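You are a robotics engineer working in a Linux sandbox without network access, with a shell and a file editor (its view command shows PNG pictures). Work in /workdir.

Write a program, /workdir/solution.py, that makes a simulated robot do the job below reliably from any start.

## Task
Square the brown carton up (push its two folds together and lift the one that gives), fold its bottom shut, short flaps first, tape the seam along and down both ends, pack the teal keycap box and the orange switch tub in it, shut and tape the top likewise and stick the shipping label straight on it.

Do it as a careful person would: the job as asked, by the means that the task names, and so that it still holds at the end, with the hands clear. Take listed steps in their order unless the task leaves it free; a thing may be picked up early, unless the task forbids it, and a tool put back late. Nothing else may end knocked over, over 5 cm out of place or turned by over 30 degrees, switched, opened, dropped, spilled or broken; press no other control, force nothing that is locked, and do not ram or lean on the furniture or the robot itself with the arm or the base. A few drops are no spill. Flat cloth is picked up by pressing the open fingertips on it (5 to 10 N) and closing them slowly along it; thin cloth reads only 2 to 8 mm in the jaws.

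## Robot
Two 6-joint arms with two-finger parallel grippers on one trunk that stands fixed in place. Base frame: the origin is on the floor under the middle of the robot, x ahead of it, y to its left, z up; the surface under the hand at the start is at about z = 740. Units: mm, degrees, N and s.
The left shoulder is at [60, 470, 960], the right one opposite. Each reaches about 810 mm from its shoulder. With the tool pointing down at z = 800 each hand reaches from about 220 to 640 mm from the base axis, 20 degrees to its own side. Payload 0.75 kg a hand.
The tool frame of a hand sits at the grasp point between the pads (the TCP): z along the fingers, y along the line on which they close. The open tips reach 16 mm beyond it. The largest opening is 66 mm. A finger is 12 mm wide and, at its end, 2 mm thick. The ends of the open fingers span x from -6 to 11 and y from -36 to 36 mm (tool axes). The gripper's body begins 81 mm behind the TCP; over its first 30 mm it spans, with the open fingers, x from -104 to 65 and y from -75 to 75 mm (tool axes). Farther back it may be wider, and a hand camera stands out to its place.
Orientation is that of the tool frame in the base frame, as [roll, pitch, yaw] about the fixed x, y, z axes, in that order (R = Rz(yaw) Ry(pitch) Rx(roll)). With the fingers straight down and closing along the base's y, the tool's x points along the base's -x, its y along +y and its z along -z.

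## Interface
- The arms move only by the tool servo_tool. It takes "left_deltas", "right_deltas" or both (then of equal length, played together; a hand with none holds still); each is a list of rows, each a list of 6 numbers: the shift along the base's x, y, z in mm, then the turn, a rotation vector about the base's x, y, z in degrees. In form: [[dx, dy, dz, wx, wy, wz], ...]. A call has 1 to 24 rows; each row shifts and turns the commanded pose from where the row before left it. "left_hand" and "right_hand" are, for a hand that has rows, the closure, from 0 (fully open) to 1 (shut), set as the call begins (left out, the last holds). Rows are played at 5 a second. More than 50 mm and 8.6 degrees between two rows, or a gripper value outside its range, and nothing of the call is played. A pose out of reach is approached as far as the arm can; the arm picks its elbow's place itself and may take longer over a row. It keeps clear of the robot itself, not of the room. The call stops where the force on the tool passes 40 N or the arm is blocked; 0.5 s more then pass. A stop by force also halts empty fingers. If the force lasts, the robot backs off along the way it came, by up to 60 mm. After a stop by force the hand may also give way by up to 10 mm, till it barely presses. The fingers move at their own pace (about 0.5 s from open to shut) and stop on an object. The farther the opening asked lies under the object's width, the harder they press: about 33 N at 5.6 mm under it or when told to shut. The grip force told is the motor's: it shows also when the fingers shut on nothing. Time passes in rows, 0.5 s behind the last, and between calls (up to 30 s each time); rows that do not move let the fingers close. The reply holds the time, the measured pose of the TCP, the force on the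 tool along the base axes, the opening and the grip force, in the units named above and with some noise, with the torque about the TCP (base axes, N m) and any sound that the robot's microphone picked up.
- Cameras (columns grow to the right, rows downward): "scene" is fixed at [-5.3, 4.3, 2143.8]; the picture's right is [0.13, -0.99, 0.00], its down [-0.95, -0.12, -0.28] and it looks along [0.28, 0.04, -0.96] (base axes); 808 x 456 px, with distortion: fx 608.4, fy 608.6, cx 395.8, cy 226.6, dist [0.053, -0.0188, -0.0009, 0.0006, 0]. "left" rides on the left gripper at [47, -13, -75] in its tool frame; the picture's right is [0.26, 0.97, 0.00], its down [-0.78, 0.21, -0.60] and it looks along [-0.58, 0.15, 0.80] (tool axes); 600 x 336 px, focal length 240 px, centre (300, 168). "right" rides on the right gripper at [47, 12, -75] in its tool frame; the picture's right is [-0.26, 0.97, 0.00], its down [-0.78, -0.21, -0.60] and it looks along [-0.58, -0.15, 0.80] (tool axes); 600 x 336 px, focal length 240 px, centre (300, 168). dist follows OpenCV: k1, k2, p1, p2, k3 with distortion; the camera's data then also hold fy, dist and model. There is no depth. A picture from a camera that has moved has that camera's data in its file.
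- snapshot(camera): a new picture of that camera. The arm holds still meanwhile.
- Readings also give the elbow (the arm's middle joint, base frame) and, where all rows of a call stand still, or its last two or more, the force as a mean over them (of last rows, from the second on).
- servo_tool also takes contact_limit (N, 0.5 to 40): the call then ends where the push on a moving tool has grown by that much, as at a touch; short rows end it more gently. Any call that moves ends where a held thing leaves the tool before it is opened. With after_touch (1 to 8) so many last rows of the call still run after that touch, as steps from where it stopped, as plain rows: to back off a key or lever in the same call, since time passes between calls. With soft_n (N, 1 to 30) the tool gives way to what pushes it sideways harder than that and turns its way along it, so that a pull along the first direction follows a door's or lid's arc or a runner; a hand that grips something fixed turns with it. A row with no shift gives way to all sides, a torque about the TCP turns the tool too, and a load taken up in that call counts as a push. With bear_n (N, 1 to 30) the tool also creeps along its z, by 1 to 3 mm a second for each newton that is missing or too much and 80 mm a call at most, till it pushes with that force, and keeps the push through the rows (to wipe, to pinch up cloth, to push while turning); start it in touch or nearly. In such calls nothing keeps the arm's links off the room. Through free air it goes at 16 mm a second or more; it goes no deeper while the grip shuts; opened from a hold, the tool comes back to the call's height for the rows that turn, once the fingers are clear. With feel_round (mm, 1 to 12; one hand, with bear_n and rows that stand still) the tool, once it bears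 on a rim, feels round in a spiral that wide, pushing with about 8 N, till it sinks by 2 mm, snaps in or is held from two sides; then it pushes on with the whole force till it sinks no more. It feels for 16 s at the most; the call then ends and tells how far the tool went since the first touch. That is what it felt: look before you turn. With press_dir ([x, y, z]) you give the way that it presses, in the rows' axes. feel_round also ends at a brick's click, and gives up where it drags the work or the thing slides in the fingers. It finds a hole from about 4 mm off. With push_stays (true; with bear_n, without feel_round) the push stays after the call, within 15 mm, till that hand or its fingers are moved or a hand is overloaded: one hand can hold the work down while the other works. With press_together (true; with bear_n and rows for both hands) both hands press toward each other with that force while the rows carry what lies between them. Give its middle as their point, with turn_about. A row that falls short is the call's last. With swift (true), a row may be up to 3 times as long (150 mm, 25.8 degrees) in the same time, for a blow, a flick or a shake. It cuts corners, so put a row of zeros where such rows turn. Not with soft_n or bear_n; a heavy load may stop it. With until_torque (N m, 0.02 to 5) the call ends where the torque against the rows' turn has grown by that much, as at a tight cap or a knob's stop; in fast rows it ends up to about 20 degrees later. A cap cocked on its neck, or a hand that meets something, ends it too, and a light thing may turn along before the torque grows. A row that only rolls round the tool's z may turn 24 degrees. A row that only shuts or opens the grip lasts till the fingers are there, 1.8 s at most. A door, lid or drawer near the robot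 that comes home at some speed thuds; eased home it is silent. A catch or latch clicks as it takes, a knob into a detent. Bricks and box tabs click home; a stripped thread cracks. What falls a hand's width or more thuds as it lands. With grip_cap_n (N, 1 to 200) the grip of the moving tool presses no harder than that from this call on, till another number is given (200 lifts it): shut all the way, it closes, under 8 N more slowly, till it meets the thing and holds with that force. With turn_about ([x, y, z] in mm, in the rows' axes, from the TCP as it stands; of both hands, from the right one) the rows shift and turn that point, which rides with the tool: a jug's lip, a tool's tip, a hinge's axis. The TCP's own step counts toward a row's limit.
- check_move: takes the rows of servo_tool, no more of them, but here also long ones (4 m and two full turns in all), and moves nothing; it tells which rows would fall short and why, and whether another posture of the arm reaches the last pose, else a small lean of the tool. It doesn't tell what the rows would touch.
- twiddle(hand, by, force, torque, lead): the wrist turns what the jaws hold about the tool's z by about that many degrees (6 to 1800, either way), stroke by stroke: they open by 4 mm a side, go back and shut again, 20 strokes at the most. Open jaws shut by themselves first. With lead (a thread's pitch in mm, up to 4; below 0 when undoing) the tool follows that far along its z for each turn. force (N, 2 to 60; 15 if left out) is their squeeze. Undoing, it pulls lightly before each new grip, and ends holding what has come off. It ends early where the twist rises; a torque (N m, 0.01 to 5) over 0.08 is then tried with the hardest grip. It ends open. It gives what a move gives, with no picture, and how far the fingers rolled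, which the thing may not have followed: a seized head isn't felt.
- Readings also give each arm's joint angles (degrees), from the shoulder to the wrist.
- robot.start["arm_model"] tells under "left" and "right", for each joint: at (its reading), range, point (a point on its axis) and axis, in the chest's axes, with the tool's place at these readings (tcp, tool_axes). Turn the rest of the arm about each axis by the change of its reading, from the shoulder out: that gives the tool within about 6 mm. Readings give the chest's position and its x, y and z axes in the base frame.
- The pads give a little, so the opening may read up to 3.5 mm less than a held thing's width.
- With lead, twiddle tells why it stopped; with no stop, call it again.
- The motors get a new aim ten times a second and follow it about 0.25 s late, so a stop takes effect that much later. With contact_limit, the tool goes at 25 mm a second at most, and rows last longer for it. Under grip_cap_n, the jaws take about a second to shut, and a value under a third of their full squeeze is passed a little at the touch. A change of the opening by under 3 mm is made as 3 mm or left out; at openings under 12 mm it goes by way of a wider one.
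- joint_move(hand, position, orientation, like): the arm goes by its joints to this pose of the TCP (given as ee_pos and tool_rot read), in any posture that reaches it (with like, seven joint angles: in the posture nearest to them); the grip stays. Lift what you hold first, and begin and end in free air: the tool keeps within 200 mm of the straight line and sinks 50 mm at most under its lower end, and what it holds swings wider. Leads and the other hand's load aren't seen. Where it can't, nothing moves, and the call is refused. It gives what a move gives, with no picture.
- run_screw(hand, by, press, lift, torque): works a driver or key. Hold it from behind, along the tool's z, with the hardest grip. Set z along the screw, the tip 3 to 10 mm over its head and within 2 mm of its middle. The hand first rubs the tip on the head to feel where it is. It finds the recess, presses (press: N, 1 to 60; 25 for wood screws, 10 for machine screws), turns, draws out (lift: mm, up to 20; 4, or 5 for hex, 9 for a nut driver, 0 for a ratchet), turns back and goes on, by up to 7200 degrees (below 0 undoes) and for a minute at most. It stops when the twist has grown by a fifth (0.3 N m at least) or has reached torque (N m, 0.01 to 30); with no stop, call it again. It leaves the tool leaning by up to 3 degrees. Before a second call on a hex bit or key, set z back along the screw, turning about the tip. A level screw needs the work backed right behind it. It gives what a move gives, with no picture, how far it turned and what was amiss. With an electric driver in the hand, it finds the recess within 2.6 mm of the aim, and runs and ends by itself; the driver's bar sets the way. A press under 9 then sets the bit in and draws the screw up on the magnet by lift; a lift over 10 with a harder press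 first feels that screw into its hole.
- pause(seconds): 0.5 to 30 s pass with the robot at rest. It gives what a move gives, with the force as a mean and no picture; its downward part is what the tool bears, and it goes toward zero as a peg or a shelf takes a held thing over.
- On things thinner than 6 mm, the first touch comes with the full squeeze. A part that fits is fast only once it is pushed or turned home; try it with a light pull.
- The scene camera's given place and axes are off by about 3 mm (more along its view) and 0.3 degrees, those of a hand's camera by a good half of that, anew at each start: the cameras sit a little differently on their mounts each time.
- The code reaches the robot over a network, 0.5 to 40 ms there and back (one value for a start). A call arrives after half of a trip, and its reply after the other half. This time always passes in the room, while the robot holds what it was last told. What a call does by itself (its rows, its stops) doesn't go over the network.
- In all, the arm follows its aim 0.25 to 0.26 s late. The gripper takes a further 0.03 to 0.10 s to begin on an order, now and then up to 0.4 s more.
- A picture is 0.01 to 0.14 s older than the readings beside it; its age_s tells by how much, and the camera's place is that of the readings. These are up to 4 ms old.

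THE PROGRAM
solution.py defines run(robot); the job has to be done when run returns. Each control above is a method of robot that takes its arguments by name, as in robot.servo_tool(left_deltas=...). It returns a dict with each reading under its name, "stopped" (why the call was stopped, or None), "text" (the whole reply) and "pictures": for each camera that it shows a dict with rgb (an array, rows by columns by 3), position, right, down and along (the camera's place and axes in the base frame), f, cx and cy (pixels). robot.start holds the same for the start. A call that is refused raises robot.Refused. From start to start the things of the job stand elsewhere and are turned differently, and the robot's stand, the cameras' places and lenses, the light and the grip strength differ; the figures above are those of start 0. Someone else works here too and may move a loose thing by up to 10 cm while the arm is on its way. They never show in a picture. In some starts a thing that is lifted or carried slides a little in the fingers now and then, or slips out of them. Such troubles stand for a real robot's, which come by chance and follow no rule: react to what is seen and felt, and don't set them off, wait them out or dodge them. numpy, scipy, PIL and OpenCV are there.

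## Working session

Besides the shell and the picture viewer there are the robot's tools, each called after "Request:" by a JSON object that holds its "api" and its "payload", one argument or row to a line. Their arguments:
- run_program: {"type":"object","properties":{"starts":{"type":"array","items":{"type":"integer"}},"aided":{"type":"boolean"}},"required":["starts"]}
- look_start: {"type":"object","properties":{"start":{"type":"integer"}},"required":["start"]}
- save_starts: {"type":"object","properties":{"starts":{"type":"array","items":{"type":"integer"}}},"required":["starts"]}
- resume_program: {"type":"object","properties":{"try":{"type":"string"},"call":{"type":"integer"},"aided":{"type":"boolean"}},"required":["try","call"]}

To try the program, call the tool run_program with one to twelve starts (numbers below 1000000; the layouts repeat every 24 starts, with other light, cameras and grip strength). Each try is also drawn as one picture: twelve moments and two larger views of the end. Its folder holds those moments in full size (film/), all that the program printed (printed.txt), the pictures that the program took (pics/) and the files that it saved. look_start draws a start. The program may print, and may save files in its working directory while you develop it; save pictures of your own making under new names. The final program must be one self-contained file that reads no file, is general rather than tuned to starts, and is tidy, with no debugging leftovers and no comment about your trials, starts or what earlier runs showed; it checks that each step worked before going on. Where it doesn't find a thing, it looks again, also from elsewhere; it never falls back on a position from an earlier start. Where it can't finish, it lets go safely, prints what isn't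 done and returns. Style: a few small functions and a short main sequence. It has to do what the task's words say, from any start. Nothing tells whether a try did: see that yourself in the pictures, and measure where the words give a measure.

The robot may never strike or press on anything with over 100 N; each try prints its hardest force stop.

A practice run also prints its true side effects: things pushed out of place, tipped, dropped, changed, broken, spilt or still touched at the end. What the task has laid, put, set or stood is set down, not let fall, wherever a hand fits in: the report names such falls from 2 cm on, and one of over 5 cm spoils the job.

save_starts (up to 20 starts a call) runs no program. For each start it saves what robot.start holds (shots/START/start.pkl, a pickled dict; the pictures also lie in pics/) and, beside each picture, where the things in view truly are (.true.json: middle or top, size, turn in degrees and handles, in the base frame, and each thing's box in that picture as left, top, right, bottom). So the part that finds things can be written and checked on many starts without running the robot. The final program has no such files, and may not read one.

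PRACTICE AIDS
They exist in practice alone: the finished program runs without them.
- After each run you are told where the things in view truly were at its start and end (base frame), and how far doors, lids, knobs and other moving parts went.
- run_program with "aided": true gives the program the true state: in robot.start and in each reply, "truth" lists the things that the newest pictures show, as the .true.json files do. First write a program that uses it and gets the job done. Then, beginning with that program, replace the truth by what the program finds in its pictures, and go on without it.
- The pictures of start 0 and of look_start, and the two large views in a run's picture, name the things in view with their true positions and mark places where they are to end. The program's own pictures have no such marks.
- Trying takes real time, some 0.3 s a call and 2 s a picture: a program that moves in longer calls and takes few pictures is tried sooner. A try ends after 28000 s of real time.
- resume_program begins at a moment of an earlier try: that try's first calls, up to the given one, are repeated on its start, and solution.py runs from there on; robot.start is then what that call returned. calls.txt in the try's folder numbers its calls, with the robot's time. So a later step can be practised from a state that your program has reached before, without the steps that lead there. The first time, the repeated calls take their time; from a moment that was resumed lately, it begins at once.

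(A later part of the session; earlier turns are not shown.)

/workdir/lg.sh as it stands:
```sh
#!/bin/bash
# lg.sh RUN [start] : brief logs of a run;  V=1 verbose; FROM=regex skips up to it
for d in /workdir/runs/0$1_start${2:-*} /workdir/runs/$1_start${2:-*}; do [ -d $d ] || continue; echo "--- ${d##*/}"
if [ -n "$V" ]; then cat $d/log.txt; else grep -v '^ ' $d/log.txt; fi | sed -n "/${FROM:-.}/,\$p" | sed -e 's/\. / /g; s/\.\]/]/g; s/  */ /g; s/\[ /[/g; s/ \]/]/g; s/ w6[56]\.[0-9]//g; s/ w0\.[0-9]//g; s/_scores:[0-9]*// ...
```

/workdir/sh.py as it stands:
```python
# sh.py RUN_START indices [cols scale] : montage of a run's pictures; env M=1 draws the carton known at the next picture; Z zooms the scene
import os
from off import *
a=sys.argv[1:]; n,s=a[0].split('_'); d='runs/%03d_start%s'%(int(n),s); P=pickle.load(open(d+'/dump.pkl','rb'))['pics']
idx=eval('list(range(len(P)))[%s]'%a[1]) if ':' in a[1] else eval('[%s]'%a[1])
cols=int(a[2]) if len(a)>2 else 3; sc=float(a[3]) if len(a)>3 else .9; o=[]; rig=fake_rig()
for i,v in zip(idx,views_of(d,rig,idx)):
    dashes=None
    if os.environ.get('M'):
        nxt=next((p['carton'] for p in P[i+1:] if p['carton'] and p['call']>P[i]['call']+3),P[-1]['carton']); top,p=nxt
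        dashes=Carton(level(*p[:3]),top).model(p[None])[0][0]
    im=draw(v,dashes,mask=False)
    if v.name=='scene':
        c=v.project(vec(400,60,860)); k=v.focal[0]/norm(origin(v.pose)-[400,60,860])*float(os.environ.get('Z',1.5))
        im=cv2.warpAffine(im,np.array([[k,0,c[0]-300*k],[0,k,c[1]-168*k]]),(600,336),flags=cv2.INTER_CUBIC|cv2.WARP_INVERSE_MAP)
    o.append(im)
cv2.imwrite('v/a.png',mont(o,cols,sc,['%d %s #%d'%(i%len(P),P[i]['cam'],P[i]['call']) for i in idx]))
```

Request:
{"api": "run_program", "payload": {
  "starts": [0,2,3,4,5,6],
  "aided": true
}}

```text
start 0: the program ran to its end; ended at 882 s after 478 calls; force stops 2, the hardest at 40 N; side effects: none; picture: runs/071_start0/film.png
truly, at the start (base frame, mm): teal keycap box middle [318.0, -242.0, 756.0], turned 125.0 degrees; brown carton inside top [330.0, 211.0, 818.0], turned -69.0 degrees; orange switch tub middle [425.0, -81.0, 771.0], turned -147.0 degrees; shipping label middle [541.0, -128.0, 815.0], turned -92.0 degrees; brown carton left wall middle [357.0, 254.0, 748.0], turned to 2.0 degrees (shut 90.0, open 0.0); brown carton back bottom flap middle [342.0, 56.0, 751.0], turned to 0.0 degrees (shut 90.0, open 0.0); brown carton left bottom flap middle [282.0, 225.0, 748.0], turned to 0.0 degrees (shut 90.0, open 0.0); brown carton left top flap middle [431.0, 282.0, 748.0], turned to 0.0 degrees (shut 90.0, open 0.0); brown carton front bottom flap middle [289.0, 196.0, 742.0], turned to 0.0 degrees (shut 90.0, open 0.0); brown carton front top flap middle [446.0, 255.0, 742.0], turned to 0.0 degrees (shut 90.0, open 0.0); brown carton back wall middle [420.0, 85.0, 751.0], turned to 178.0 degrees (shut 90.0, open 0.0); brown carton back top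 flap middle [499.0, 115.0, 751.0], turned to 0.0 degrees (shut 90.0, open 0.0); label feeder middle [574.0, -129.0, 777.0], turned -92.0 degrees; blue tape gun middle [443.0, 502.0, 769.0], turned 17.0 degrees; carton leaflet middle [741.0, 226.0, 873.0], turned -94.0 degrees
truly, at the end (base frame, mm): brown carton middle [381.0, -148.0, 861.0], turned 163.0 degrees; teal keycap box middle [323.0, -342.0, 756.0], turned 1.0 degrees; brown carton inside top [358.0, -222.0, 901.0], turned 163.0 degrees; orange switch tub middle [481.0, -344.0, 771.0], turned 170.0 degrees; shipping label middle [541.0, -128.0, 815.0], turned -92.0 degrees; brown carton back bottom flap middle [337.0, -266.0, 933.0], turned to 48.2 degrees (shut 90.0, open 0.0); brown carton front bottom flap middle [380.0, -151.0, 945.0], turned to 3.2 degrees (shut 90.0, open 0.0); brown carton left bottom flap middle [420.0, -240.0, 905.0], turned to 87.2 degrees (shut 90.0, open 0.0); brown carton back wall middle [328.0, -293.0, 861.0], turned to 92.6 degrees (shut 90.0, open 0.0); brown carton right bottom flap middle [288.0, -202.0, 904.0], turned to 88.7 degrees (shut 90.0, open 0.0); brown carton right wall middle [253.0, -189.0, 861.0], turned to 87.4 degrees (shut 90.0, open 0.0); brown carton back top flap middle [329.0, -292.0, 778.0], turned to 2.0 degrees (shut 90.0, open 0.0)
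truly, parts that move: brown carton left wall turns from 90 (shut) to 0 (open) degrees: 2 at the start, 2 to 96.1 on the way, 87.4 at the end; brown carton back bottom flap turns from 90 (shut) to 0 (open) degrees: 0 at the start, -2.7 to 87.5 on the way, 48.2 at the end; brown carton left bottom flap turns from 90 (shut) to 0 (open) degrees: 0 at the start, 0 to 123.3 on the way, 87.2 at the end; brown carton left top flap turns from 90 (shut) to 0 (open) degrees: 0 at the start, 0 to 0.5 on the way, 0.4 at the end; brown carton front bottom flap turns from 90 (shut) to 0 (open) degrees: 0 at the start, -3.8 to 16.2 on the way, 3.2 at the end; brown carton front top flap turns from 90 (shut) to 0 (open) degrees: 0 at the start, -5.6 to 2.2 on the way, 0 at the end; brown carton back wall turns from 90 (shut) to 0 (open) degrees: 178 at the start, 83.9 to 178 on the way, 92.6 at the end; brown carton back top flap turns from 90 (shut) to 0 (open) degrees: 0 at the start, -2.5 to 6.4 on the way, 2 at the end
a move was stopped: stopped in row 2 (left hand): the force on the tool passed its limit at 40 N (the readings are from after the stop); the commanded pose is now the measured one: trying again
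a move was stopped: stopped in row 10 (right hand): the force on the tool passed its limit at 40 N (the readings are from after the stop); the commanded pose is now the measured one: trying again
the long flap is not between the fingers: trying again

start 2: the program ran to its end; ended at 1583 s after 999 calls; force stops 0; side effects: none; picture: runs/071_start2/film.png
truly, at the start (base frame, mm): teal keycap box middle [480.0, 35.0, 756.0], turned -98.0 degrees; brown carton inside top [590.0, 319.0, 818.0], turned -174.0 degrees; orange switch tub middle [355.0, 76.0, 771.0], turned 87.0 degrees; shipping label middle [604.0, -105.0, 815.0], turned -90.0 degrees; brown carton back bottom flap middle [436.0, 347.0, 751.0], turned to 0.0 degrees (shut 90.0, open 0.0); blue tape gun middle [480.0, 489.0, 769.0], turned 10.0 degrees; brown carton back top flap middle [454.0, 180.0, 751.0], turned to 0.0 degrees (shut 90.0, open 0.0); brown carton back wall middle [445.0, 264.0, 751.0], turned to 178.0 degrees (shut 90.0, open 0.0); label feeder middle [637.0, -105.0, 777.0], turned -90.0 degrees; brown carton front bottom flap middle [585.0, 363.0, 742.0], turned to 0.0 degrees (shut 90.0, open 0.0); brown carton left bottom flap middle [615.0, 363.0, 748.0], turned to 0.0 degrees (shut 90.0, open 0.0); brown carton left wall middle [624.0, 283.0, 748.0], turned to 2.0 degrees (shut 90.0, open 0.0); brown carton front top flap middle [603.0, 197.0, 742.0], turned to 0.0 degrees (shut 90.0, open 0.0); brown carton left top flap middle [633.0, 204.0, 748.0], turned to 0.0 degrees (shut 90.0, open 0.0)
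truly, at the end (base frame, mm): brown carton middle [354.0, 94.0, 787.0], turned 27.0 degrees; teal keycap box middle [418.0, -337.0, 756.0], turned 0.0 degrees; orange switch tub middle [580.0, -334.0, 771.0], turned 43.0 degrees; shipping label middle [604.0, -105.0, 815.0], turned -90.0 degrees; sticker roll middle [416.0, -500.0, 752.0], turned 90.0 degrees; brown carton back top flap middle [441.0, -62.0, 862.0], turned to -39.6 degrees (shut 90.0, open 0.0); brown carton back wall middle [430.0, -40.0, 787.0], turned to 92.6 degrees (shut 90.0, open 0.0); brown carton left top flap middle [297.0, -22.0, 867.0], turned to 0.8 degrees (shut 90.0, open 0.0); label feeder middle [637.0, -105.0, 777.0], turned -90.0 degrees; brown carton left wall middle [297.0, -22.0, 787.0], turned to 87.4 degrees (shut 90.0, open 0.0); brown carton back bottom flap middle [412.0, -6.0, 742.0], turned to 90.1 degrees (shut 90.0, open 0.0); blue tape gun middle [481.0, 492.0, 769.0], turned 11.0 degrees; brown carton left bottom flap middle [330.0, -3.0, 746.0], turned to 89.8 degrees (shut 90.0, open 0.0); brown carton right top flap middle [487.0, 76.0, 867.0], turned to -0.0 degrees (shut 90.0, open 0.0); brown carton front top flap middle [343.0, 115.0, 863.0], turned to -39.0 degrees (shut 90.0, open 0.0); brown carton right bottom flap middle [454.0, 57.0, 746.0], turned to 89.8 degrees (shut 90.0, open 0.0)
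truly, parts that move: brown carton back bottom flap turns from 90 (shut) to 0 (open) degrees: 0 at the start, -1.7 to 90.3 on the way, 90.1 at the end; brown carton back top flap turns from 90 (shut) to 0 (open) degrees: 0 at the start, -77.9 to 4.4 on the way, -39.6 at the end; brown carton back wall turns from 90 (shut) to 0 (open) degrees: 178 at the start, 85 to 178 on the way, 92.6 at the end; brown carton front bottom flap turns from 90 (shut) to 0 (open) degrees: 0 at the start, -3.7 to 90.3 on the way, 90.1 at the end; brown carton left bottom flap turns from 90 (shut) to 0 (open) degrees: 0 at the start, 0 to 123 on the way, 89.8 at the end; brown carton left wall turns from 90 (shut) to 0 (open) degrees: 2 at the start, 2 to 95 on the way, 87.4 at the end; brown carton front top flap turns from 90 (shut) to 0 (open) degrees: 0 at the start, -76.8 to 3.2 on the way, -39 at the end; brown carton left top flap turns from 90 (shut) to 0 (open) degrees: 0 at the start, 0 to 0.9 on the way, 0.8 at the end
the long flaps do not fold over the short ones: trying again
the long flaps do not fold over the short ones: trying again
the keycap box does not stay in one place: trying again
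the keycap box does not stay in one place: trying again
the keycap box does not stay in one place: trying again

start 3: the program ran to its end; ended at 1091 s after 749 calls; force stops 0; side effects: none; picture: runs/071_start3/film.png
truly, at the start (base frame, mm): teal keycap box middle [319.0, -69.0, 756.0], turned -81.0 degrees; brown carton inside top [390.0, 281.0, 818.0], turned -114.0 degrees; orange switch tub middle [424.0, -154.0, 771.0], turned -77.0 degrees; shipping label middle [599.0, 20.0, 815.0], turned -110.0 degrees; brown carton left bottom flap middle [366.0, 325.0, 748.0], turned to 0.0 degrees (shut 90.0, open 0.0); brown carton left wall middle [439.0, 292.0, 748.0], turned to 2.0 degrees (shut 90.0, open 0.0); brown carton front bottom flap middle [350.0, 299.0, 742.0], turned to 0.0 degrees (shut 90.0, open 0.0); brown carton left top flap middle [512.0, 260.0, 748.0], turned to 0.0 degrees (shut 90.0, open 0.0); blue tape gun middle [448.0, 527.0, 769.0], turned 15.0 degrees; brown carton front top flap middle [503.0, 231.0, 742.0], turned to 0.0 degrees (shut 90.0, open 0.0); brown carton right wall middle [353.0, 100.0, 744.0], turned to 2.0 degrees (shut 90.0, open 0.0); brown carton back bottom flap middle [289.0, 162.0, 751.0], turned to 0.0 degrees (shut 90.0, open 0.0); brown carton back wall middle [366.0, 128.0, 751.0], turned to 178.0 degrees (shut 90.0, open 0.0); brown carton back top flap middle [442.0, 94.0, 751.0], turned to 0.0 degrees (shut 90.0, open 0.0); label feeder middle [630.0, 9.0, 777.0], turned -110.0 degrees
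truly, at the end (base frame, mm): brown carton middle [360.0, 83.0, 861.0], turned -158.0 degrees; teal keycap box middle [368.0, -341.0, 756.0], turned -89.0 degrees; brown carton inside top [389.0, 12.0, 901.0], turned -158.0 degrees; orange switch tub middle [505.0, -337.0, 771.0], turned -93.0 degrees; shipping label middle [599.0, 20.0, 815.0], turned -110.0 degrees; blue tape gun middle [454.0, 530.0, 769.0], turned 15.0 degrees; sticker roll middle [366.0, -500.0, 752.0], turned 90.0 degrees; brown carton front top flap middle [361.0, 82.0, 778.0], turned to 1.3 degrees (shut 90.0, open 0.0)
truly, parts that move: brown carton left bottom flap turns from 90 (shut) to 0 (open) degrees: 0 at the start, 0 to 130.8 on the way, 90 at the end; brown carton left wall turns from 90 (shut) to 0 (open) degrees: 2 at the start, 2 to 90.5 on the way, 87.4 at the end; brown carton front bottom flap turns from 90 (shut) to 0 (open) degrees: 0 at the start, -5.3 to 90.3 on the way, 90.3 at the end; brown carton left top flap turns from 90 (shut) to 0 (open) degrees: 0 at the start, 0 to 0 on the way, 0 at the end; brown carton front top flap turns from 90 (shut) to 0 (open) degrees: 0 at the start, -1.3 to 3.5 on the way, 1.3 at the end; brown carton right wall turns from 90 (shut) to 0 (open) degrees: 2 at the start, 2 to 90.5 on the way, 87.4 at the end; brown carton back bottom flap turns from 90 (shut) to 0 (open) degrees: 0 at the start, -3 to 90.3 on the way, 90.3 at the end; brown carton back wall turns from 90 (shut) to 0 (open) degrees: 178 at the start, 89.5 to 178 on the way, 92.6 at the end
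the tape gun does not stay in one place: trying again
the tape gun does not stay in one place: trying again
the tape gun does not stay in one place: trying again

start 4: the program ran to its end; ended at 800 s after 431 calls; force stops 0; side effects: none; picture: runs/071_start4/film.png
truly, at the start (base frame, mm): teal keycap box middle [411.0, -232.0, 756.0], turned -144.0 degrees; brown carton inside top [414.0, 258.0, 818.0], turned -54.0 degrees; orange switch tub middle [457.0, -50.0, 771.0], turned 177.0 degrees; shipping label middle [634.0, -122.0, 815.0], turned -101.0 degrees; brown carton left bottom flap middle [363.0, 259.0, 748.0], turned to 0.0 degrees (shut 90.0, open 0.0); brown carton left wall middle [428.0, 306.0, 748.0], turned to 2.0 degrees (shut 90.0, open 0.0); brown carton front bottom flap middle [378.0, 232.0, 742.0], turned to 0.0 degrees (shut 90.0, open 0.0); brown carton left top flap middle [493.0, 353.0, 748.0], turned to 0.0 degrees (shut 90.0, open 0.0); brown carton front top flap middle [513.0, 331.0, 742.0], turned to 0.0 degrees (shut 90.0, open 0.0); brown carton back bottom flap middle [466.0, 111.0, 751.0], turned to 0.0 degrees (shut 90.0, open 0.0); brown carton back wall middle [534.0, 160.0, 751.0], turned to 178.0 degrees (shut 90.0, open 0.0); brown carton back top flap middle [602.0, 209.0, 751.0], turned to 0.0 degrees (shut 90.0, open 0.0); blue tape gun middle [504.0, 537.0, 769.0], turned 11.0 degrees
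truly, at the end (base frame, mm): brown carton middle [568.0, 161.0, 861.0], turned 155.0 degrees; teal keycap box middle [415.0, -340.0, 756.0], turned 180.0 degrees; brown carton inside top [535.0, 92.0, 901.0], turned 155.0 degrees; orange switch tub middle [578.0, -337.0, 771.0], turned 146.0 degrees; shipping label middle [634.0, -122.0, 815.0], turned -101.0 degrees; brown carton right bottom flap middle [469.0, 121.0, 904.0], turned to 88.7 degrees (shut 90.0, open 0.0); brown carton right wall middle [435.0, 139.0, 861.0], turned to 87.4 degrees (shut 90.0, open 0.0)
truly, parts that move: brown carton left bottom flap turns from 90 (shut) to 0 (open) degrees: 0 at the start, 0 to 131.4 on the way, 88.7 at the end; brown carton left wall turns from 90 (shut) to 0 (open) degrees: 2 at the start, 2 to 92.1 on the way, 87.4 at the end; brown carton front bottom flap turns from 90 (shut) to 0 (open) degrees: 0 at the start, -5.3 to 90.3 on the way, 47.5 at the end; brown carton left top flap turns from 90 (shut) to 0 (open) degrees: 0 at the start, 0 to 0.5 on the way, 0.3 at the end; brown carton front top flap turns from 90 (shut) to 0 (open) degrees: 0 at the start, -4.1 to 3.2 on the way, 0 at the end; brown carton back bottom flap turns from 90 (shut) to 0 (open) degrees: 0 at the start, -2.4 to 90.3 on the way, 48.8 at the end; brown carton back wall turns from 90 (shut) to 0 (open) degrees: 178 at the start, 87.9 to 178 on the way, 92.6 at the end; brown carton back top flap turns from 90 (shut) to 0 (open) degrees: 0 at the start, -0.5 to 5.1 on the way, 0.8 at the end
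the tape does not catch on the carton: trying again
the carton is not to be seen standing: trying again
the carton is not to be seen standing: trying again

start 5: the program ran to its end; ended at 879 s after 535 calls; force stops 0; side effects: none; picture: runs/071_start5/film.png
truly, at the start (base frame, mm): teal keycap box middle [340.0, -69.0, 756.0], turned 139.0 degrees; brown carton inside top [442.0, 386.0, 818.0], turned -120.0 degrees; orange switch tub middle [363.0, 65.0, 771.0], turned 155.0 degrees; shipping label middle [546.0, 20.0, 815.0], turned -103.0 degrees; brown carton left bottom flap middle [422.0, 433.0, 748.0], turned to 0.0 degrees (shut 90.0, open 0.0); brown carton front bottom flap middle [404.0, 409.0, 742.0], turned to 0.0 degrees (shut 90.0, open 0.0); brown carton right wall middle [385.0, 211.0, 744.0], turned to 2.0 degrees (shut 90.0, open 0.0); brown carton left wall middle [491.0, 392.0, 748.0], turned to 2.0 degrees (shut 90.0, open 0.0); brown carton right top flap middle [454.0, 171.0, 744.0], turned to -0.0 degrees (shut 90.0, open 0.0); brown carton right bottom flap middle [316.0, 252.0, 744.0], turned to -0.0 degrees (shut 90.0, open 0.0); brown carton back bottom flap middle [328.0, 280.0, 751.0], turned to 0.0 degrees (shut 90.0, open 0.0); blue tape gun middle [438.0, 599.0, 769.0], turned 14.0 degrees; brown carton back wall middle [400.0, 237.0, 751.0], turned to 178.0 degrees (shut 90.0, open 0.0); brown carton back top flap middle [472.0, 195.0, 751.0], turned to 0.0 degrees (shut 90.0, open 0.0); label feeder middle [578.0, 13.0, 777.0], turned -103.0 degrees; brown carton left top flap middle [560.0, 352.0, 748.0], turned to 0.0 degrees (shut 90.0, open 0.0)
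truly, at the end (base frame, mm): brown carton middle [321.0, 81.0, 861.0], turned -157.0 degrees; brown carton inside top [351.0, 10.0, 901.0], turned -157.0 degrees; orange switch tub middle [488.0, -330.0, 771.0], turned 112.0 degrees; shipping label middle [546.0, 20.0, 815.0], turned -103.0 degrees; blue tape gun middle [478.0, 615.0, 769.0], turned 7.0 degrees; teal t-shirt middle [500.0, -654.0, 742.0], its own corners (two of the hem, then the upper outer ends) [[231.0, -486.0, 742.0], [251.0, -850.0, 743.0], [642.0, -922.0, 743.0], [613.0, -374.0, 743.0]], the middle of its top edge [724.0, -643.0, 742.0], 100% lying open; carton leaflet middle [757.0, 354.0, 873.0], turned -86.0 degrees
truly, parts that move: brown carton left bottom flap turns from 90 (shut) to 0 (open) degrees: 0 at the start, 0 to 131.7 on the way, 90 at the end; brown carton front bottom flap turns from 90 (shut) to 0 (open) degrees: 0 at the start, -5.1 to 90.3 on the way, 90.3 at the end; brown carton right wall turns from 90 (shut) to 0 (open) degrees: 2 at the start, 2 to 92.1 on the way, 87.4 at the end; brown carton left wall turns from 90 (shut) to 0 (open) degrees: 2 at the start, 2 to 92.1 on the way, 87.4 at the end; brown carton right top flap turns from 90 (shut) to 0 (open) degrees: -0 at the start, -0.1 to -0 on the way, -0 at the end; brown carton right bottom flap turns from 90 (shut) to 0 (open) degrees: -0 at the start, -0 to 126.5 on the way, 90 at the end; brown carton back bottom flap turns from 90 (shut) to 0 (open) degrees: 0 at the start, -2.6 to 90.3 on the way, 90.3 at the end; brown carton back wall turns from 90 (shut) to 0 (open) degrees: 178 at the start, 87.9 to 178 on the way, 92.6 at the end
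a move was stopped: out of reach: trying again
a move was stopped: out of reach: trying again
the tape does not catch on the carton: trying again

start 6: the program ran to its end; ended at 567 s after 357 calls; force stops 0; side effects: none; picture: runs/071_start6/film.png
truly, at the start (base frame, mm): teal keycap box middle [399.0, -127.0, 756.0], turned -76.0 degrees; brown carton inside top [302.0, 359.0, 818.0], turned -73.0 degrees; orange switch tub middle [393.0, 6.0, 771.0], turned -75.0 degrees; shipping label middle [556.0, 65.0, 815.0], turned -102.0 degrees; brown carton right bottom flap middle [317.0, 175.0, 744.0], turned to -0.0 degrees (shut 90.0, open 0.0); brown carton back bottom flap middle [304.0, 203.0, 751.0], turned to 0.0 degrees (shut 90.0, open 0.0); brown carton back wall middle [384.0, 228.0, 751.0], turned to 178.0 degrees (shut 90.0, open 0.0); brown carton left top flap middle [407.0, 423.0, 748.0], turned to 0.0 degrees (shut 90.0, open 0.0); brown carton front top flap middle [419.0, 396.0, 742.0], turned to 0.0 degrees (shut 90.0, open 0.0); brown carton left wall middle [330.0, 399.0, 748.0], turned to 2.0 degrees (shut 90.0, open 0.0); label feeder middle [589.0, 58.0, 777.0], turned -102.0 degrees; brown carton back top flap middle [464.0, 253.0, 751.0], turned to 0.0 degrees (shut 90.0, open 0.0); blue tape gun middle [419.0, 613.0, 769.0], turned 11.0 degrees; brown carton left bottom flap middle [254.0, 376.0, 748.0], turned to 0.0 degrees (shut 90.0, open 0.0); brown carton front bottom flap middle [259.0, 346.0, 742.0], turned to 0.0 degrees (shut 90.0, open 0.0); carton leaflet middle [757.0, 372.0, 873.0], turned -94.0 degrees
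truly, at the end (base frame, mm): brown carton middle [334.0, 60.0, 861.0], turned -161.0 degrees; teal keycap box middle [321.0, -321.0, 756.0], turned 180.0 degrees; brown carton inside top [359.0, -12.0, 901.0], turned -161.0 degrees; orange switch tub middle [480.0, -343.0, 771.0], turned -101.0 degrees; shipping label middle [556.0, 65.0, 815.0], turned -102.0 degrees; brown carton front bottom flap middle [344.0, 31.0, 930.0], turned to 53.0 degrees (shut 90.0, open 0.0); sticker roll middle [316.0, -400.0, 752.0], turned 90.0 degrees; brown carton left bottom flap middle [420.0, 11.0, 904.0], turned to 88.8 degrees (shut 90.0, open 0.0); brown carton back bottom flap middle [368.0, -58.0, 930.0], turned to 53.2 degrees (shut 90.0, open 0.0); brown carton right bottom flap middle [291.0, -37.0, 904.0], turned to 89.0 degrees (shut 90.0, open 0.0); teal t-shirt middle [500.0, -655.0, 742.0], its own corners (two of the hem, then the upper outer ends) [[231.0, -486.0, 742.0], [250.0, -850.0, 743.0], [641.0, -922.0, 743.0], [612.0, -374.0, 743.0]], the middle of its top edge [724.0, -643.0, 742.0], 100% lying open; brown carton left wall middle [457.0, 21.0, 861.0], turned to 87.4 degrees (shut 90.0, open 0.0); brown carton right wall middle [255.0, -48.0, 861.0], turned to 87.4 degrees (shut 90.0, open 0.0); brown carton back wall middle [378.0, -87.0, 861.0], turned to 92.6 degrees (shut 90.0, open 0.0); brown carton front top flap middle [334.0, 60.0, 778.0], turned to 0.5 degrees (shut 90.0, open 0.0); badge tub middle [296.0, -905.0, 760.0], turned -90.0 degrees
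truly, parts that move: brown carton right bottom flap turns from 90 (shut) to 0 (open) degrees: -0 at the start, -0.1 to 126.9 on the way, 89 at the end; brown carton back bottom flap turns from 90 (shut) to 0 (open) degrees: 0 at the start, -2.6 to 90.3 on the way, 53.2 at the end; brown carton back wall turns from 90 (shut) to 0 (open) degrees: 178 at the start, 88.8 to 178 on the way, 92.6 at the end; brown carton left top flap turns from 90 (shut) to 0 (open) degrees: 0 at the start, -0.2 to 0.5 on the way, -0.1 at the end; brown carton front top flap turns from 90 (shut) to 0 (open) degrees: 0 at the start, -4.9 to 3 on the way, 0.5 at the end; brown carton left wall turns from 90 (shut) to 0 (open) degrees: 2 at the start, 2 to 91.2 on the way, 87.4 at the end; brown carton back top flap turns from 90 (shut) to 0 (open) degrees: 0 at the start, -0.7 to 2.5 on the way, 2.1 at the end; brown carton left bottom flap turns from 90 (shut) to 0 (open) degrees: 0 at the start, 0 to 122.8 on the way, 88.8 at the end
a move was stopped: stopped in row 17 (left hand): the held thing left the tool; the commanded pose is now the measured one: trying again
```

```bash
cd /workdir; W=170 ./lg.sh 71 | grep -v "^find\|^fold miss\|^furn\|^gain\|^slide\|^site squ" | sed 's/the force on the tool passed.*measured one/F/; s/; the commanded pose is now the measured one//' | awk '{ if ($1=="carton") { } print }' | head -230
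```

```text
--- 071_start0
== survey call 69 t 112 cpu 25
== clear_table call 113 t 165 cpu 26
carton #179 P31 q0.27 [363 144 83 7 33 -1 0 -3] true [363 146 83 8 32 -2 -0 -1]
== square_up call 180 t 277 cpu 34
carton #196 P34 q0.33 [367 152 84 3 90 -2 71 -3] true [367 153 84 2 90 -1 69 -1]
site taping [356 35] 31 [5, 8, 20, 17, 1, 20] score -2 here -1010
carton #208 P37 q0.32 [359 36 32 3 92 -1 69 0] true [358 37 31 3 90 -1 69 -1]
site taping [356 35] 31 [5, 8, 20, 17, 1, 20] score -2 here -5
carton #235 P40 q0.29 [364 25 29 3 84 1 83 18] true [363 25 28 1 77 1 84 17]
carton #262 P43 q0.29 [371 19 26 4 82 1 86 19] true [369 18 25 1 76 1 86 18]
carton #290 P46 q0.31 [377 13 23 5 89 2 86 19] true [376 12 23 3 84 1 88 19]
carton #318 P49 q0.30 [384 7 21 4 90 1 85 20] true [382 6 21 3 84 1 88 19]
TROUBLE fold_flaps a move was stopped: stopped in row 2 (left hand): the force on the tool passed its limit at 40 N (the readings are from after the stop); the commanded 
carton #345 P52 q0.31 [404 -23 16 4 87 1 86 25] true [401 -24 16 2 79 1 88 25]
site taping [356 35] 31 [5, 8, 20, 17, 1, 20] score -2 here -1029
carton #357 P55 q0.30 [358 35 31 5 83 1 87 25] true [356 35 31 2 78 1 88 24]
site taping [357.5 34.8] 31 [6, 7, 20, 17, 1, 20] score -2 here -2
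TROUBLE fold_flaps a move was stopped: stopped in row 10 (right hand): the force on the tool passed its limit at 40 N (the readings are from after the stop); the commande
carton #374 P58 q0.28 [347 51 29 3 83 1 87 28] true [346 52 28 3 80 0 88 26]
site taping [356 35] 31 [5, 8, 20, 17, 1, 20] score -2 here -3
TROUBLE fold_flaps the long flap is not between the fingers #379 [('fold_long_flaps', 1477), ('start_long_flaps', 1447)]
carton #387 P61 q0.31 [339 38 23 1 86 3 83 40] true [338 38 23 2 86 0 88 41]
site taping [356 35] 31 [5, 8, 20, 17, 1, 20] score -2 here -3
carton #401 P64 q0.31 [359 -11 15 5 92 4 87 43] true [357 -12 15 2 87 3 88 42]
carton #415 P67 q0.33 [373 -63 0 3 92 4 88 45] true [372 -64 0 2 87 3 89 44]
carton #429 P70 q0.30 [374 -116 -9 4 92 4 86 44] true [372 -118 -9 2 87 3 89 45]
carton #443 P73 q0.30 [365 -167 -13 5 91 4 87 45] true [363 -169 -13 2 87 3 89 46]
carton #457 P76 q0.30 [365 -163 -14 3 91 4 87 45] true [363 -164 -14 2 87 3 89 44]
carton #471 P79 q0.29 [355 -217 -17 5 91 3 87 48] true [353 -219 -17 3 87 3 89 48]
TROUBLE fold_flaps the long flaps do not fold over the short ones #471 [('fold_flaps', 1865), ('fold_long_flaps', 1481)]
TROUBLE run the long flaps do not fold over the short ones #475 [('fold_flaps', 1865), ('fold_long_flaps', 1481)]
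--- 071_start2
== survey call 69 t 114 cpu 26
== clear_table call 110 t 167 cpu 28
carton #198 P35 q0.31 [404 127 86 7 33 -2 3 -4] true [404 130 85 7 33 -2 0 -1]
== square_up call 199 t 315 cpu 38
carton #215 P38 q0.33 [407 134 86 3 84 -1 70 -4] true [407 134 85 3 86 -1 71 -1]
site taping [394 20] 27 [14, 10, 20, 17, 2, 20] score -1 here -1009
carton #227 P41 q0.33 [394 22 28 3 90 -1 70 -1] true [392 20 27 2 86 -2 71 -1]
site taping [394 20] 27 [14, 10, 20, 17, 2, 20] score -1 here -2
carton #255 P44 q0.30 [398 15 26 3 87 2 84 17] true [395 12 25 2 84 1 88 19]
carton #283 P47 q0.33 [403 8 23 5 87 2 84 19] true [402 6 22 2 84 1 88 19]
carton #308 P50 q0.33 [408 3 20 4 89 3 85 20] true [407 1 19 2 84 1 88 19]
carton #335 P53 q0.34 [411 -2 18 4 81 2 84 20] true [409 -4 18 2 76 2 87 19]
carton #362 P56 q0.34 [413 -8 16 4 88 4 86 18] true [412 -10 16 2 84 2 88 19]
carton #389 P59 q0.32 [417 -16 15 5 85 3 83 19] true [416 -17 13 2 78 3 87 20]
TROUBLE fold_flaps the long flaps do not fold over the short ones #389 [('fold_flaps', 1865), ('fold_long_flaps', 1481)]
carton #399 P62 q0.34 [418 -15 14 4 83 4 84 20] true [416 -17 13 2 78 3 87 20]
site taping [394 20] 27 [14, 10, 20, 17, 2, 20] score -1 here -1002
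carton #411 P65 q0.32 [393 25 27 4 80 4 85 20] true [391 22 27 2 77 3 87 20]
site taping [394 20] 27 [14, 10, 20, 17, 2, 20] score -1 here -1
carton #437 P68 q0.31 [399 20 25 3 87 5 85 20] true [396 16 24 2 84 3 88 20]
carton #462 P71 q0.31 [404 13 23 4 86 4 85 21] true [401 11 22 2 83 3 88 20]
carton #489 P74 q0.33 [408 5 21 4 88 4 86 20] true [406 3 20 2 84 4 88 20]
carton #516 P77 q0.34 [413 -1 18 4 89 5 85 20] true [412 -4 18 2 84 4 88 20]
carton #543 P80 q0.33 [416 -7 16 5 87 5 86 20] true [415 -10 16 2 82 5 87 21]
carton #570 P83 q0.35 [418 -13 14 4 90 41 82 22] true [417 -13 14 3 88 41 88 21]
TROUBLE fold_flaps the long flaps do not fold over the short ones #570 [('fold_flaps', 1865), ('fold_long_flaps', 1481)]
carton #580 P86 q0.32 [418 -11 15 3 90 41 80 22] true [417 -13 14 3 88 41 88 21]
site taping [394 20] 27 [14, 10, 20, 17, 2, 20] score -1 here -1002
carton #592 P89 q0.32 [395 19 27 4 91 41 86 23] true [393 18 27 2 88 41 88 23]
site taping [395.4 19] 27 [16, 9, 20, 17, 0, 20] score 0 here 0
carton #606 P92 q0.33 [391 21 24 5 90 49 81 46] true [390 20 23 2 89 47 89 47]
== fold_flaps call 607 t 1006 cpu 106
gun q0.44 [2 5.7 -6.9 0.3 -13.9 -0.9] true [13.8 -0 -4.3] roller err [-1.5 -3.1 2.6]
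seam [0 0.4 -0.9] 0.35 height 0.5179590393175886
cut: rip, snap
carton #683 P102 q0.24 [388 22 24 2 86 92 86 92] true [387 21 24 2 90 90 90 90]
== tape_seam call 684 t 1142 cpu 114
site turning_site:1742 [394 30] 0 [14, 14] score 0 here -3
carton #701 P105 q0.29 [394 29 -1 -3 1 0 -1 2] true [392 28 -1 -3 -0 -0 1 1]
== turn_over call 702 t 1184 cpu 118
site taping [394 20] 27 [14, 10, 20, 17, 2, 20] score -1 here -1004
carton #714 P108 q0.29 [393 20 26 -3 1 -1 2 2] true [391 19 26 -3 -0 -0 1 1]
site taping [394 20] 27 [14, 10, 20, 17, 2, 20] score -1 here -1
carton #728 P111 q0.29 [391 22 26 -3 0 -38 3 -42] true [391 21 27 -3 -0 -39 1 -40]
TROUBLE fill the keycap box does not stay in one place #816 [('pack', 1791), ('carry', 1113)]
carton #826 P146 q0.30 [392 21 26 -2 0 -39 3 -39] true [391 21 27 -3 -0 -39 1 -40]
site taping [394 20] 27 [14, 10, 20, 17, 2, 20] score -1 here -1
TROUBLE fill the keycap box does not stay in one place #867 [('pack', 1791), ('carry', 1113)]
carton #877 P165 q0.31 [392 21 26 -3 0 -39 3 -38] true [391 21 27 -3 -0 -39 1 -40]
site taping [394 20] 27 [14, 10, 20, 17, 2, 20] score -1 here -1
TROUBLE fill the keycap box does not stay in one place #941 [('pack', 1791), ('carry', 1113)]
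carton #951 P192 q0.30 [392 21 26 -3 0 -39 2 -38] true [391 21 27 -3 -0 -39 1 -40]
site taping [394 20] 27 [14, 10, 20, 17, 2, 20] score -1 here -1
TROUBLE fill the keycap box does not stay in one place #992 [('pack', 1791), ('carry', 1113)]
TROUBLE run the keycap box does not stay in one place #996 [('pack', 1791), ('carry', 1113)]
--- 071_start3
== survey call 69 t 113 cpu 25
== clear_table call 112 t 162 cpu 27
carton #178 P31 q0.25 [375 145 87 9 35 -6 0 -1] true [374 147 86 9 32 -3 -0 -1]
== square_up call 179 t 274 cpu 34
carton #195 P34 q0.32 [379 152 88 3 71 -3 90 -1] true [379 152 88 2 71 -1 90 -1]
site taping [386 5] 27 [11, 12, 20, 17, 1, 20] score -1 here -1010
carton #207 P37 q0.31 [387 6 28 4 74 -2 89 -1] true [386 7 27 2 71 -1 90 -1]
site taping [386 5] 27 [11, 12, 20, 17, 1, 20] score -1 here -4
carton #219 P40 q0.32 [386 7 28 3 73 0 89 -2] true [386 7 27 2 71 -2 90 -1]
site taping [386 5] 27 [11, 12, 20, 17, 1, 20] score -1 here -2
carton #245 P43 q0.34 [387 2 26 5 88 44 87 18] true [387 3 25 3 89 44 88 18]
carton #259 P46 q0.37 [383 8 23 4 92 50 86 46] true [383 8 23 2 89 49 89 47]
== fold_flaps call 260 t 403 cpu 51
TROUBLE tape_seam the tape gun does not stay in one place #365 [('tape_seam', 1703), ('take_gun', 1565)]
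carton #375 P89 q0.37 [383 8 23 4 92 51 86 46] true [383 8 23 2 89 49 89 47]
TROUBLE tape_seam the tape gun does not stay in one place #480 [('tape_seam', 1703), ('take_gun', 1565)]
carton #490 P132 q0.38 [383 8 23 4 92 51 86 46] true [383 8 23 2 89 49 89 47]
TROUBLE tape_seam the tape gun does not stay in one place #595 [('tape_seam', 1703), ('take_gun', 1565)]
carton #605 P175 q0.38 [383 8 23 4 90 51 86 46] true [383 8 23 2 89 49 89 47]
gun q0.42 [-6.2 2.9 -7.1 0.1 -45.1 -0.2] true [45.6 -7.3 -5.1] roller err [-1.2 -2.5 3.8]
seam [0 2.3 -1.2] 0.35 height -0.08289073999787888
TROUBLE tape_seam a move was stopped: out of reach #742 [('tape_seam', 1706), ('run_tape', 1688)]
TROUBLE run a move was stopped: out of reach #746 [('tape_seam', 1706), ('run_tape', 1688)]
--- 071_start4
== survey call 69 t 113 cpu 26
== clear_table call 109 t 158 cpu 28
carton #192 P35 q0.32 [408 130 86 10 31 -2 0 -4] true [408 130 86 9 31 -3 -0 -1]
== square_up call 193 t 300 cpu 39
carton #209 P38 q0.38 [411 136 85 2 72 -2 87 -3] true [410 136 85 2 72 -1 88 -1]
site taping [402 5] 23 [16, 16, 20, 16, 12, 20] score -1 here -1009
carton #221 P41 q0.33 [400 7 23 3 74 -2 87 -1] true [399 5 23 2 72 -1 88 -1]
site taping [400.1 6.6] 23 [15, 16, 20, 16, 11, 20] score -1 here -1
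carton #249 P44 q0.34 [397 3 21 4 79 3 87 17] true [396 1 21 2 76 3 87 18]
carton #275 P47 q0.36 [403 -2 19 5 88 42 85 20] true [401 -1 18 2 89 43 88 19]
carton #289 P50 q0.36 [401 -1 17 2 90 49 85 48] true [400 -2 18 3 89 48 89 47]
== fold_flaps call 290 t 459 cpu 54
site taping [402 5] 23 [16, 16, 20, 16, 12, 20] score -1 here -10
carton #302 P53 q0.33 [389 23 28 5 92 50 86 48] true [388 23 29 2 89 48 89 47]
site taping [402 5] 23 [16, 16, 20, 16, 12, 20] score -1 here -5
carton #314 P56 q0.34 [383 24 29 6 90 49 87 45] true [381 23 29 2 89 48 89 44]
site taping [402 5] 23 [16, 16, 20, 16, 12, 20] score -1 here -12
carton #326 P59 q0.33 [392 23 24 5 87 49 87 46] true [390 22 24 2 89 48 89 45]
site taping [392.1 22.7] 24 [11, 15, 20, 16, 16, 20] score -1 here -1
gun q0.43 [-4.3 3.9 -8.5 -0.7 -41.1 0.1] true [41 -6.3 -5.2] roller err [-1.9 -3.4 2.5]
seam [0 -1.6 0.2] 0.34 height 0.8744384898097906
TROUBLE tape_seam the tape does not catch on the carton #376 [('tape_seam', 1706), ('run_tape', 1683)]
carton #386 P69 q0.14 [418 -30 -2 -1 87 89 2 91] true [538 93 -25 3 89 48 89 49]
carton #392 P72 q0.13 [490 72 59 2 89 92 87 92] true [538 93 -25 3 nan 48 89 49]
TROUBLE tape_seam the carton is not to be seen standing #392 [('observe', 990)]
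carton #402 P75 q0.14 [417 -63 -1 -1 89 92 3 91] true [538 93 -25 3 89 48 89 49]
carton #408 P78 q0.14 [490 68 60 -5 91 89 87 92] true [538 93 -25 3 nan 48 89 49]
TROUBLE tape_seam the carton is not to be seen standing #408 [('observe', 990)]
carton #418 P81 q0.13 [418 -21 -1 -1 89 92 2 91] true [538 93 -25 3 89 48 89 49]
carton #424 P84 q0.13 [491 73 60 0 89 92 88 92] true [538 93 -25 3 nan 48 89 49]
TROUBLE tape_seam the carton is not to be seen standing #424 [('observe', 990)]
TROUBLE run the carton is not to be seen standing #428 [('run', 1997), ('observe', 990)]
--- 071_start5
== survey call 69 t 114 cpu 26
== clear_table call 109 t 166 cpu 28
carton #186 P33 q0.29 [362 154 86 9 30 -2 -1 -5] true [365 155 86 10 30 -3 0 -1]
== square_up call 187 t 296 cpu 38
carton #203 P36 q0.33 [367 161 86 2 78 -1 69 -4] true [368 160 86 3 91 -1 70 -1]
site taping [356 20] 27 [4, 15, 20, 17, 14, 20] score -2 here -1010
carton #215 P39 q0.34 [354 22 28 4 92 -2 69 -1] true [354 22 27 2 91 -1 70 -1]
site taping [353.7 22.2] 28 [4, 15, 20, 17, 12, 20] score -2 here -2
carton #241 P42 q0.32 [353 12 26 2 91 43 82 19] true [353 12 25 2 88 44 86 18]
carton #255 P45 q0.31 [349 18 24 3 87 51 79 45] true [349 18 23 1 88 49 88 47]
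== fold_flaps call 256 t 410 cpu 52
gun q0.39 [-6.6 -0.6 -9.1 0.5 -41 0.3] true [40.1 -8.9 -5.9] roller err [-2.4 -0.9 0.6]
seam [0 -0.9 0.5] 0.32 height -0.0037873980473932534
TROUBLE tape_seam a move was stopped: out of reach #318 [('tape_seam', 1706), ('run_tape', 1688)]
carton #329 P55 q0.26 [348 17 24 3 88 92 83 92] true [349 17 24 3 90 90 90 90]
gun q0.38 [-5.3 -1.4 -7.1 0.7 -49.9 0.8] true [49 -6.6 -4.6] roller err [-1.7 -1.7 0]
seam [0 4 -0.7] 0.32 height 0.41053566894424875
TROUBLE tape_seam a move was stopped: out of reach #391 [('tape_seam', 1706), ('run_tape', 1688)]
carton #402 P67 q0.28 [350 19 25 2 87 92 85 90] true [350 19 24 3 90 90 90 90]
gun q0.36 [-6.5 -0.6 -6.2 -0.4 -48.7 1.1] true [49.1 -6.5 -5] roller err [-0.6 -2.2 2]
seam [0 3.8 -1.4] 0.31 height 0.5820940803099575
TROUBLE tape_seam the tape does not catch on the carton #456 [('tape_seam', 1706), ('run_tape', 1683)]
carton #467 P77 q0.27 [348 8 23 2 87 91 84 91] true [348 9 23 3 90 90 90 90]
gun q0.32 [-8 -2.6 -5.8 0.7 -43.5 -0.8] true [42.2 -6 -4.7] roller err [2.4 4.3 -2.8]
seam [0 4.4 -0.6] 0.32 height 0.22125671054038776
TROUBLE tape_seam a move was stopped: out of reach #528 [('tape_seam', 1706), ('run_tape', 1688)]
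TROUBLE run a move was stopped: out of reach #532 [('tape_seam', 1706), ('run_tape', 1688)]
--- 071_start6
== survey call 69 t 112 cpu 25
== clear_table call 109 t 161 cpu 27
carton #201 P33 q0.30 [365 140 84 7 34 -2 2 -2] true [365 140 84 9 33 -3 0 -1]
== square_up call 202 t 304 cpu 37
carton #218 P36 q0.35 [367 147 84 2 70 -1 86 -3] true [367 147 84 2 69 -1 88 -1]
site taping [356 5] 27 [4, 15, 20, 17, 12, 20] score -2 here -1009
carton #230 P39 q0.32 [355 8 27 3 70 -1 86 -2] true [355 7 27 2 69 -1 88 -1]
site taping [356 5] 27 [4, 15, 20, 17, 12, 20] score -2 here -2
carton #256 P42 q0.33 [356 3 24 4 80 4 84 17] true [356 1 24 2 77 4 86 19]
carton #283 P45 q0.34 [362 -4 21 4 89 40 84 19] true [361 -4 21 2 88 42 88 19]
carton #297 P48 q0.36 [360 0 19 4 89 48 86 48] true [360 -2 19 2 89 48 89 47]
== fold_flaps call 298 t 462 cpu 54
gun q0.40 [-12.1 2.5 -4.5 0.8 -32.8 -0.7] true [32 -10.8 -4.6] roller err [1.7 -0.9 -2.2]
seam [0 -1.1 -0.4] 0.34 height 0.1402938630535573
[76.5 7.1 100.4 170.3 -15.4 -176.7]
TROUBLE tape_seam a move was stopped: stopped in row 17 (left hand): the held thing left the tool #346 [('tape_seam', 1712), (
carton #356 P58 q0.35 [355 -11 19 4 88 53 87 55] true [354 -13 19 2 89 53 89 53]
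CRASH Traceback (most recent call last):
KeyError: 'tape gun'
```

```bash
cd /workdir; for s in 2 4 5 6; do echo $s; V=1 ./lg.sh 71 $s | grep -A12 "take_gun:15.*w21.9" | head -12 | sed 's/ [a-z]*=[0-9-]*//g' | cut -c1-150; done; ./lg.sh 71 3 | grep "find tape" | head -12;  ./lg.sh 71 2 | grep "find key" | sed -n 2,12p
```

```text
2
 #618 take_gun:1569 l[450 461 763] e[0 0 -1] F[0 0 3] w21.9
 #619 take_gun:1574 l[451 460 862] e[1 -1 -2] F[0 0 -8] w21.9 slip[13 -4 -2]
 #620 take_gun:1575 l[474 280 1202] e[2 3 -2] F[4 -2 -1] w21.9 slip[14 -5 -2]
 #621 take_gun:1581 l[472 275 1319] e[0 -3 114] F[4 -3 -1] w21.9 slip[13 -8 -3] 
 #622 measure_gun:1619 l[191 -73 1149] e[-4 -2 -3] F[-1 8 -5] w21.9 slip[14 0 -4]
 plan measure_gun:1622 r 17
 #623 measure_gun:1622 r[301 -174 1159] e[-3 0 -1] F[-7 -2 -3] slip[13 0 -4]
 #624 measure_gun:1622 slip[14 0 -4]
 #625 PIC 97 scene
 #626 PIC 98 right
 plan measure_gun:1622 r 20
 #627 measure_gun:1622 r[131 -220 1165] e[-1 1 -2] F[1 1 3] slip[14 0 -4]
4
 #337 take_gun:1575 l[472 277 1196] e[0 -1 -8] F[7 -1 0] w21.9 slip[48 -7 -7]
 #338 take_gun:1581 l[474 276 1313] e[2 -1 108] F[4 0 -3] w21.9 slip[45 -5 -6]
 #339 measure_gun:1619 l[194 -72 1147] e[-1 -2 -5] F[-1 8 -5] w21.9 slip[41 -6 -6]
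 plan measure_gun:1622 r 17
 #340 measure_gun:1622 r[304 -175 1158] e[-1 -1 -1] F[-9 -3 -3] slip[41 -6 -5]
 #341 measure_gun:1622 slip[41 -6 -5]
 #342 PIC 64 scene
 #343 PIC 65 right
 plan measure_gun:1622 r 20
 #344 measure_gun:1622 r[138 -220 1164] e[-1 0 -1] F[1 3 4] slip[41 -6 -6]
 #345 measure_gun:1622 slip[41 -6 -5]
 #346 PIC 66 scene
5
6
 #309 take_gun:1569 l[380 592 762] e[-1 0 -2] F[0 0 3] w21.9 
 #310 take_gun:1574 l[380 592 860] e[-1 0 -4] F[0 0 -9] w21.9 slip[15 -6 -3] 
 #311 take_gun:1575 l[506 364 1099] e[34 86 -106] F[1 -1 -8] w21.9 slip[47 -12 -6]
 #312 take_gun:1575 l[473 279 1204] e[1 2 -1] F[2 -3 -5] w21.9 slip[46 -15 -6]
 #313 take_gun:1581 l[472 276 1322] e[0 -2 117] F[1 -2 -5] w21.9 slip[44 -16 -8] 
 #314 measure_gun:1619 l[154 -79 1153] e[-3 -1 1] F[-1 4 -3] w21.9 slip[36 -11 -5]
 plan measure_gun:1622 r 17
 #315 measure_gun:1622 r[271 -204 1104] e[-2 -1 0] F[-6 -1 0] slip[36 -11 -5]
 #316 measure_gun:1622 slip[36 -11 -5]
 #317 PIC 53 scene
 #318 PIC 54 right
 plan measure_gun:1622 r 20
find tape gun m0.72 q0.36 [452 525] 13 err [4.3 -2.7] -1.0
find tape gun m0.29 q0.39 [453 526] 14 err [-0.2 0.6] -0.2
find tape gun m0.77 q0.39 [450 525] 15 err [-2.9 0.2] 0.7
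find tape gun m0.29 q0.41 [453 526] 14 err [-0 0.8] -0.0
find tape gun m0.77 q0.40 [451 526] 15 err [-1.7 0.8] 0.5
find tape gun m0.29 q0.40 [453 526] 14 err [0.3 0.9] 0.1
find tape gun m0.77 q0.40 [450 526] 15 err [-2.7 0.8] 0.4
find tape gun m0.29 q0.40 [453 526] 14 err [-0.2 1] 0.1
find tape gun m0.77 q0.40 [452 526] 14 err [-1.7 0.5] -0.1
find tape gun m0.28 q0.41 [453 526] 14 err [-0.2 0.7] -0.1
find tape gun m0.77 q0.40 [451 526] 15 err [-2.1 0.6] 0.4
find tape gun m0.28 q0.39 [453 526] 14 err [-0.3 0.2] -0.6
find keycap box m0.59 q0.23 [480 29] -98 err [-1.8 1.5] -0.4
find keycap box m0.29 q0.23 [355 -343] -179 err [-58 -1.3] 1.1
find keycap box m0.77 q0.32 [414 -343] 179 err [0.4 -0.6] -0.4
find keycap box m0.28 q0.25 [357 -343] -178 err [-56.1 -0.7] 1.9
find keycap box m0.77 q0.32 [414 -343] -179 err [0.2 0.1] 0.7
find keycap box m0.31 q0.24 [357 -343] -179 err [-56.2 -1.3] 0.6
find keycap box m0.02 q0.09 [395 -367] -27 err [-17.7 -24.1] -27.1
find keycap box m0.77 q0.32 [414 -343] 178 err [1.1 -0.3] -0.7
find keycap box m0.56 q0.30 [386 -343] -179 err [-27.6 -0.5] 1.3
find keycap box m0.41 q0.16 [354 -344] -179 err [-59.8 -1.4] 1.2
find keycap box m0.21 q0.12 [374 -383] -87 err [-39.4 -41.1] -87.2
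```

```bash
cd /workdir; V=1 ./lg.sh 71 3 | grep -B1 "find tape" | sed -n 4,5p; V=1 ./lg.sh 71 2 | grep -B1 "find key" | sed -n 7,8p; python3 sh.py 71_3 50,51 2 .9; cp v/a.png v/b.png; python3 sh.py 71_2 114,115 2 .9; python3 -c "
import cv2,numpy as np
cv2.imwrite('v/a.png',np.vstack([cv2.imread('v/b.png'),cv2.imread('v/a.png')]))"
```

```text
 #265 PIC 50 left
find tape gun m0.29 q0.39 [453 526] 14 err [-0.2 0.6] -0.2
 #733 PIC 115 right
find keycap box m0.29 q0.23 [355 -343] -179 err [-58 -1.3] 1.1
```

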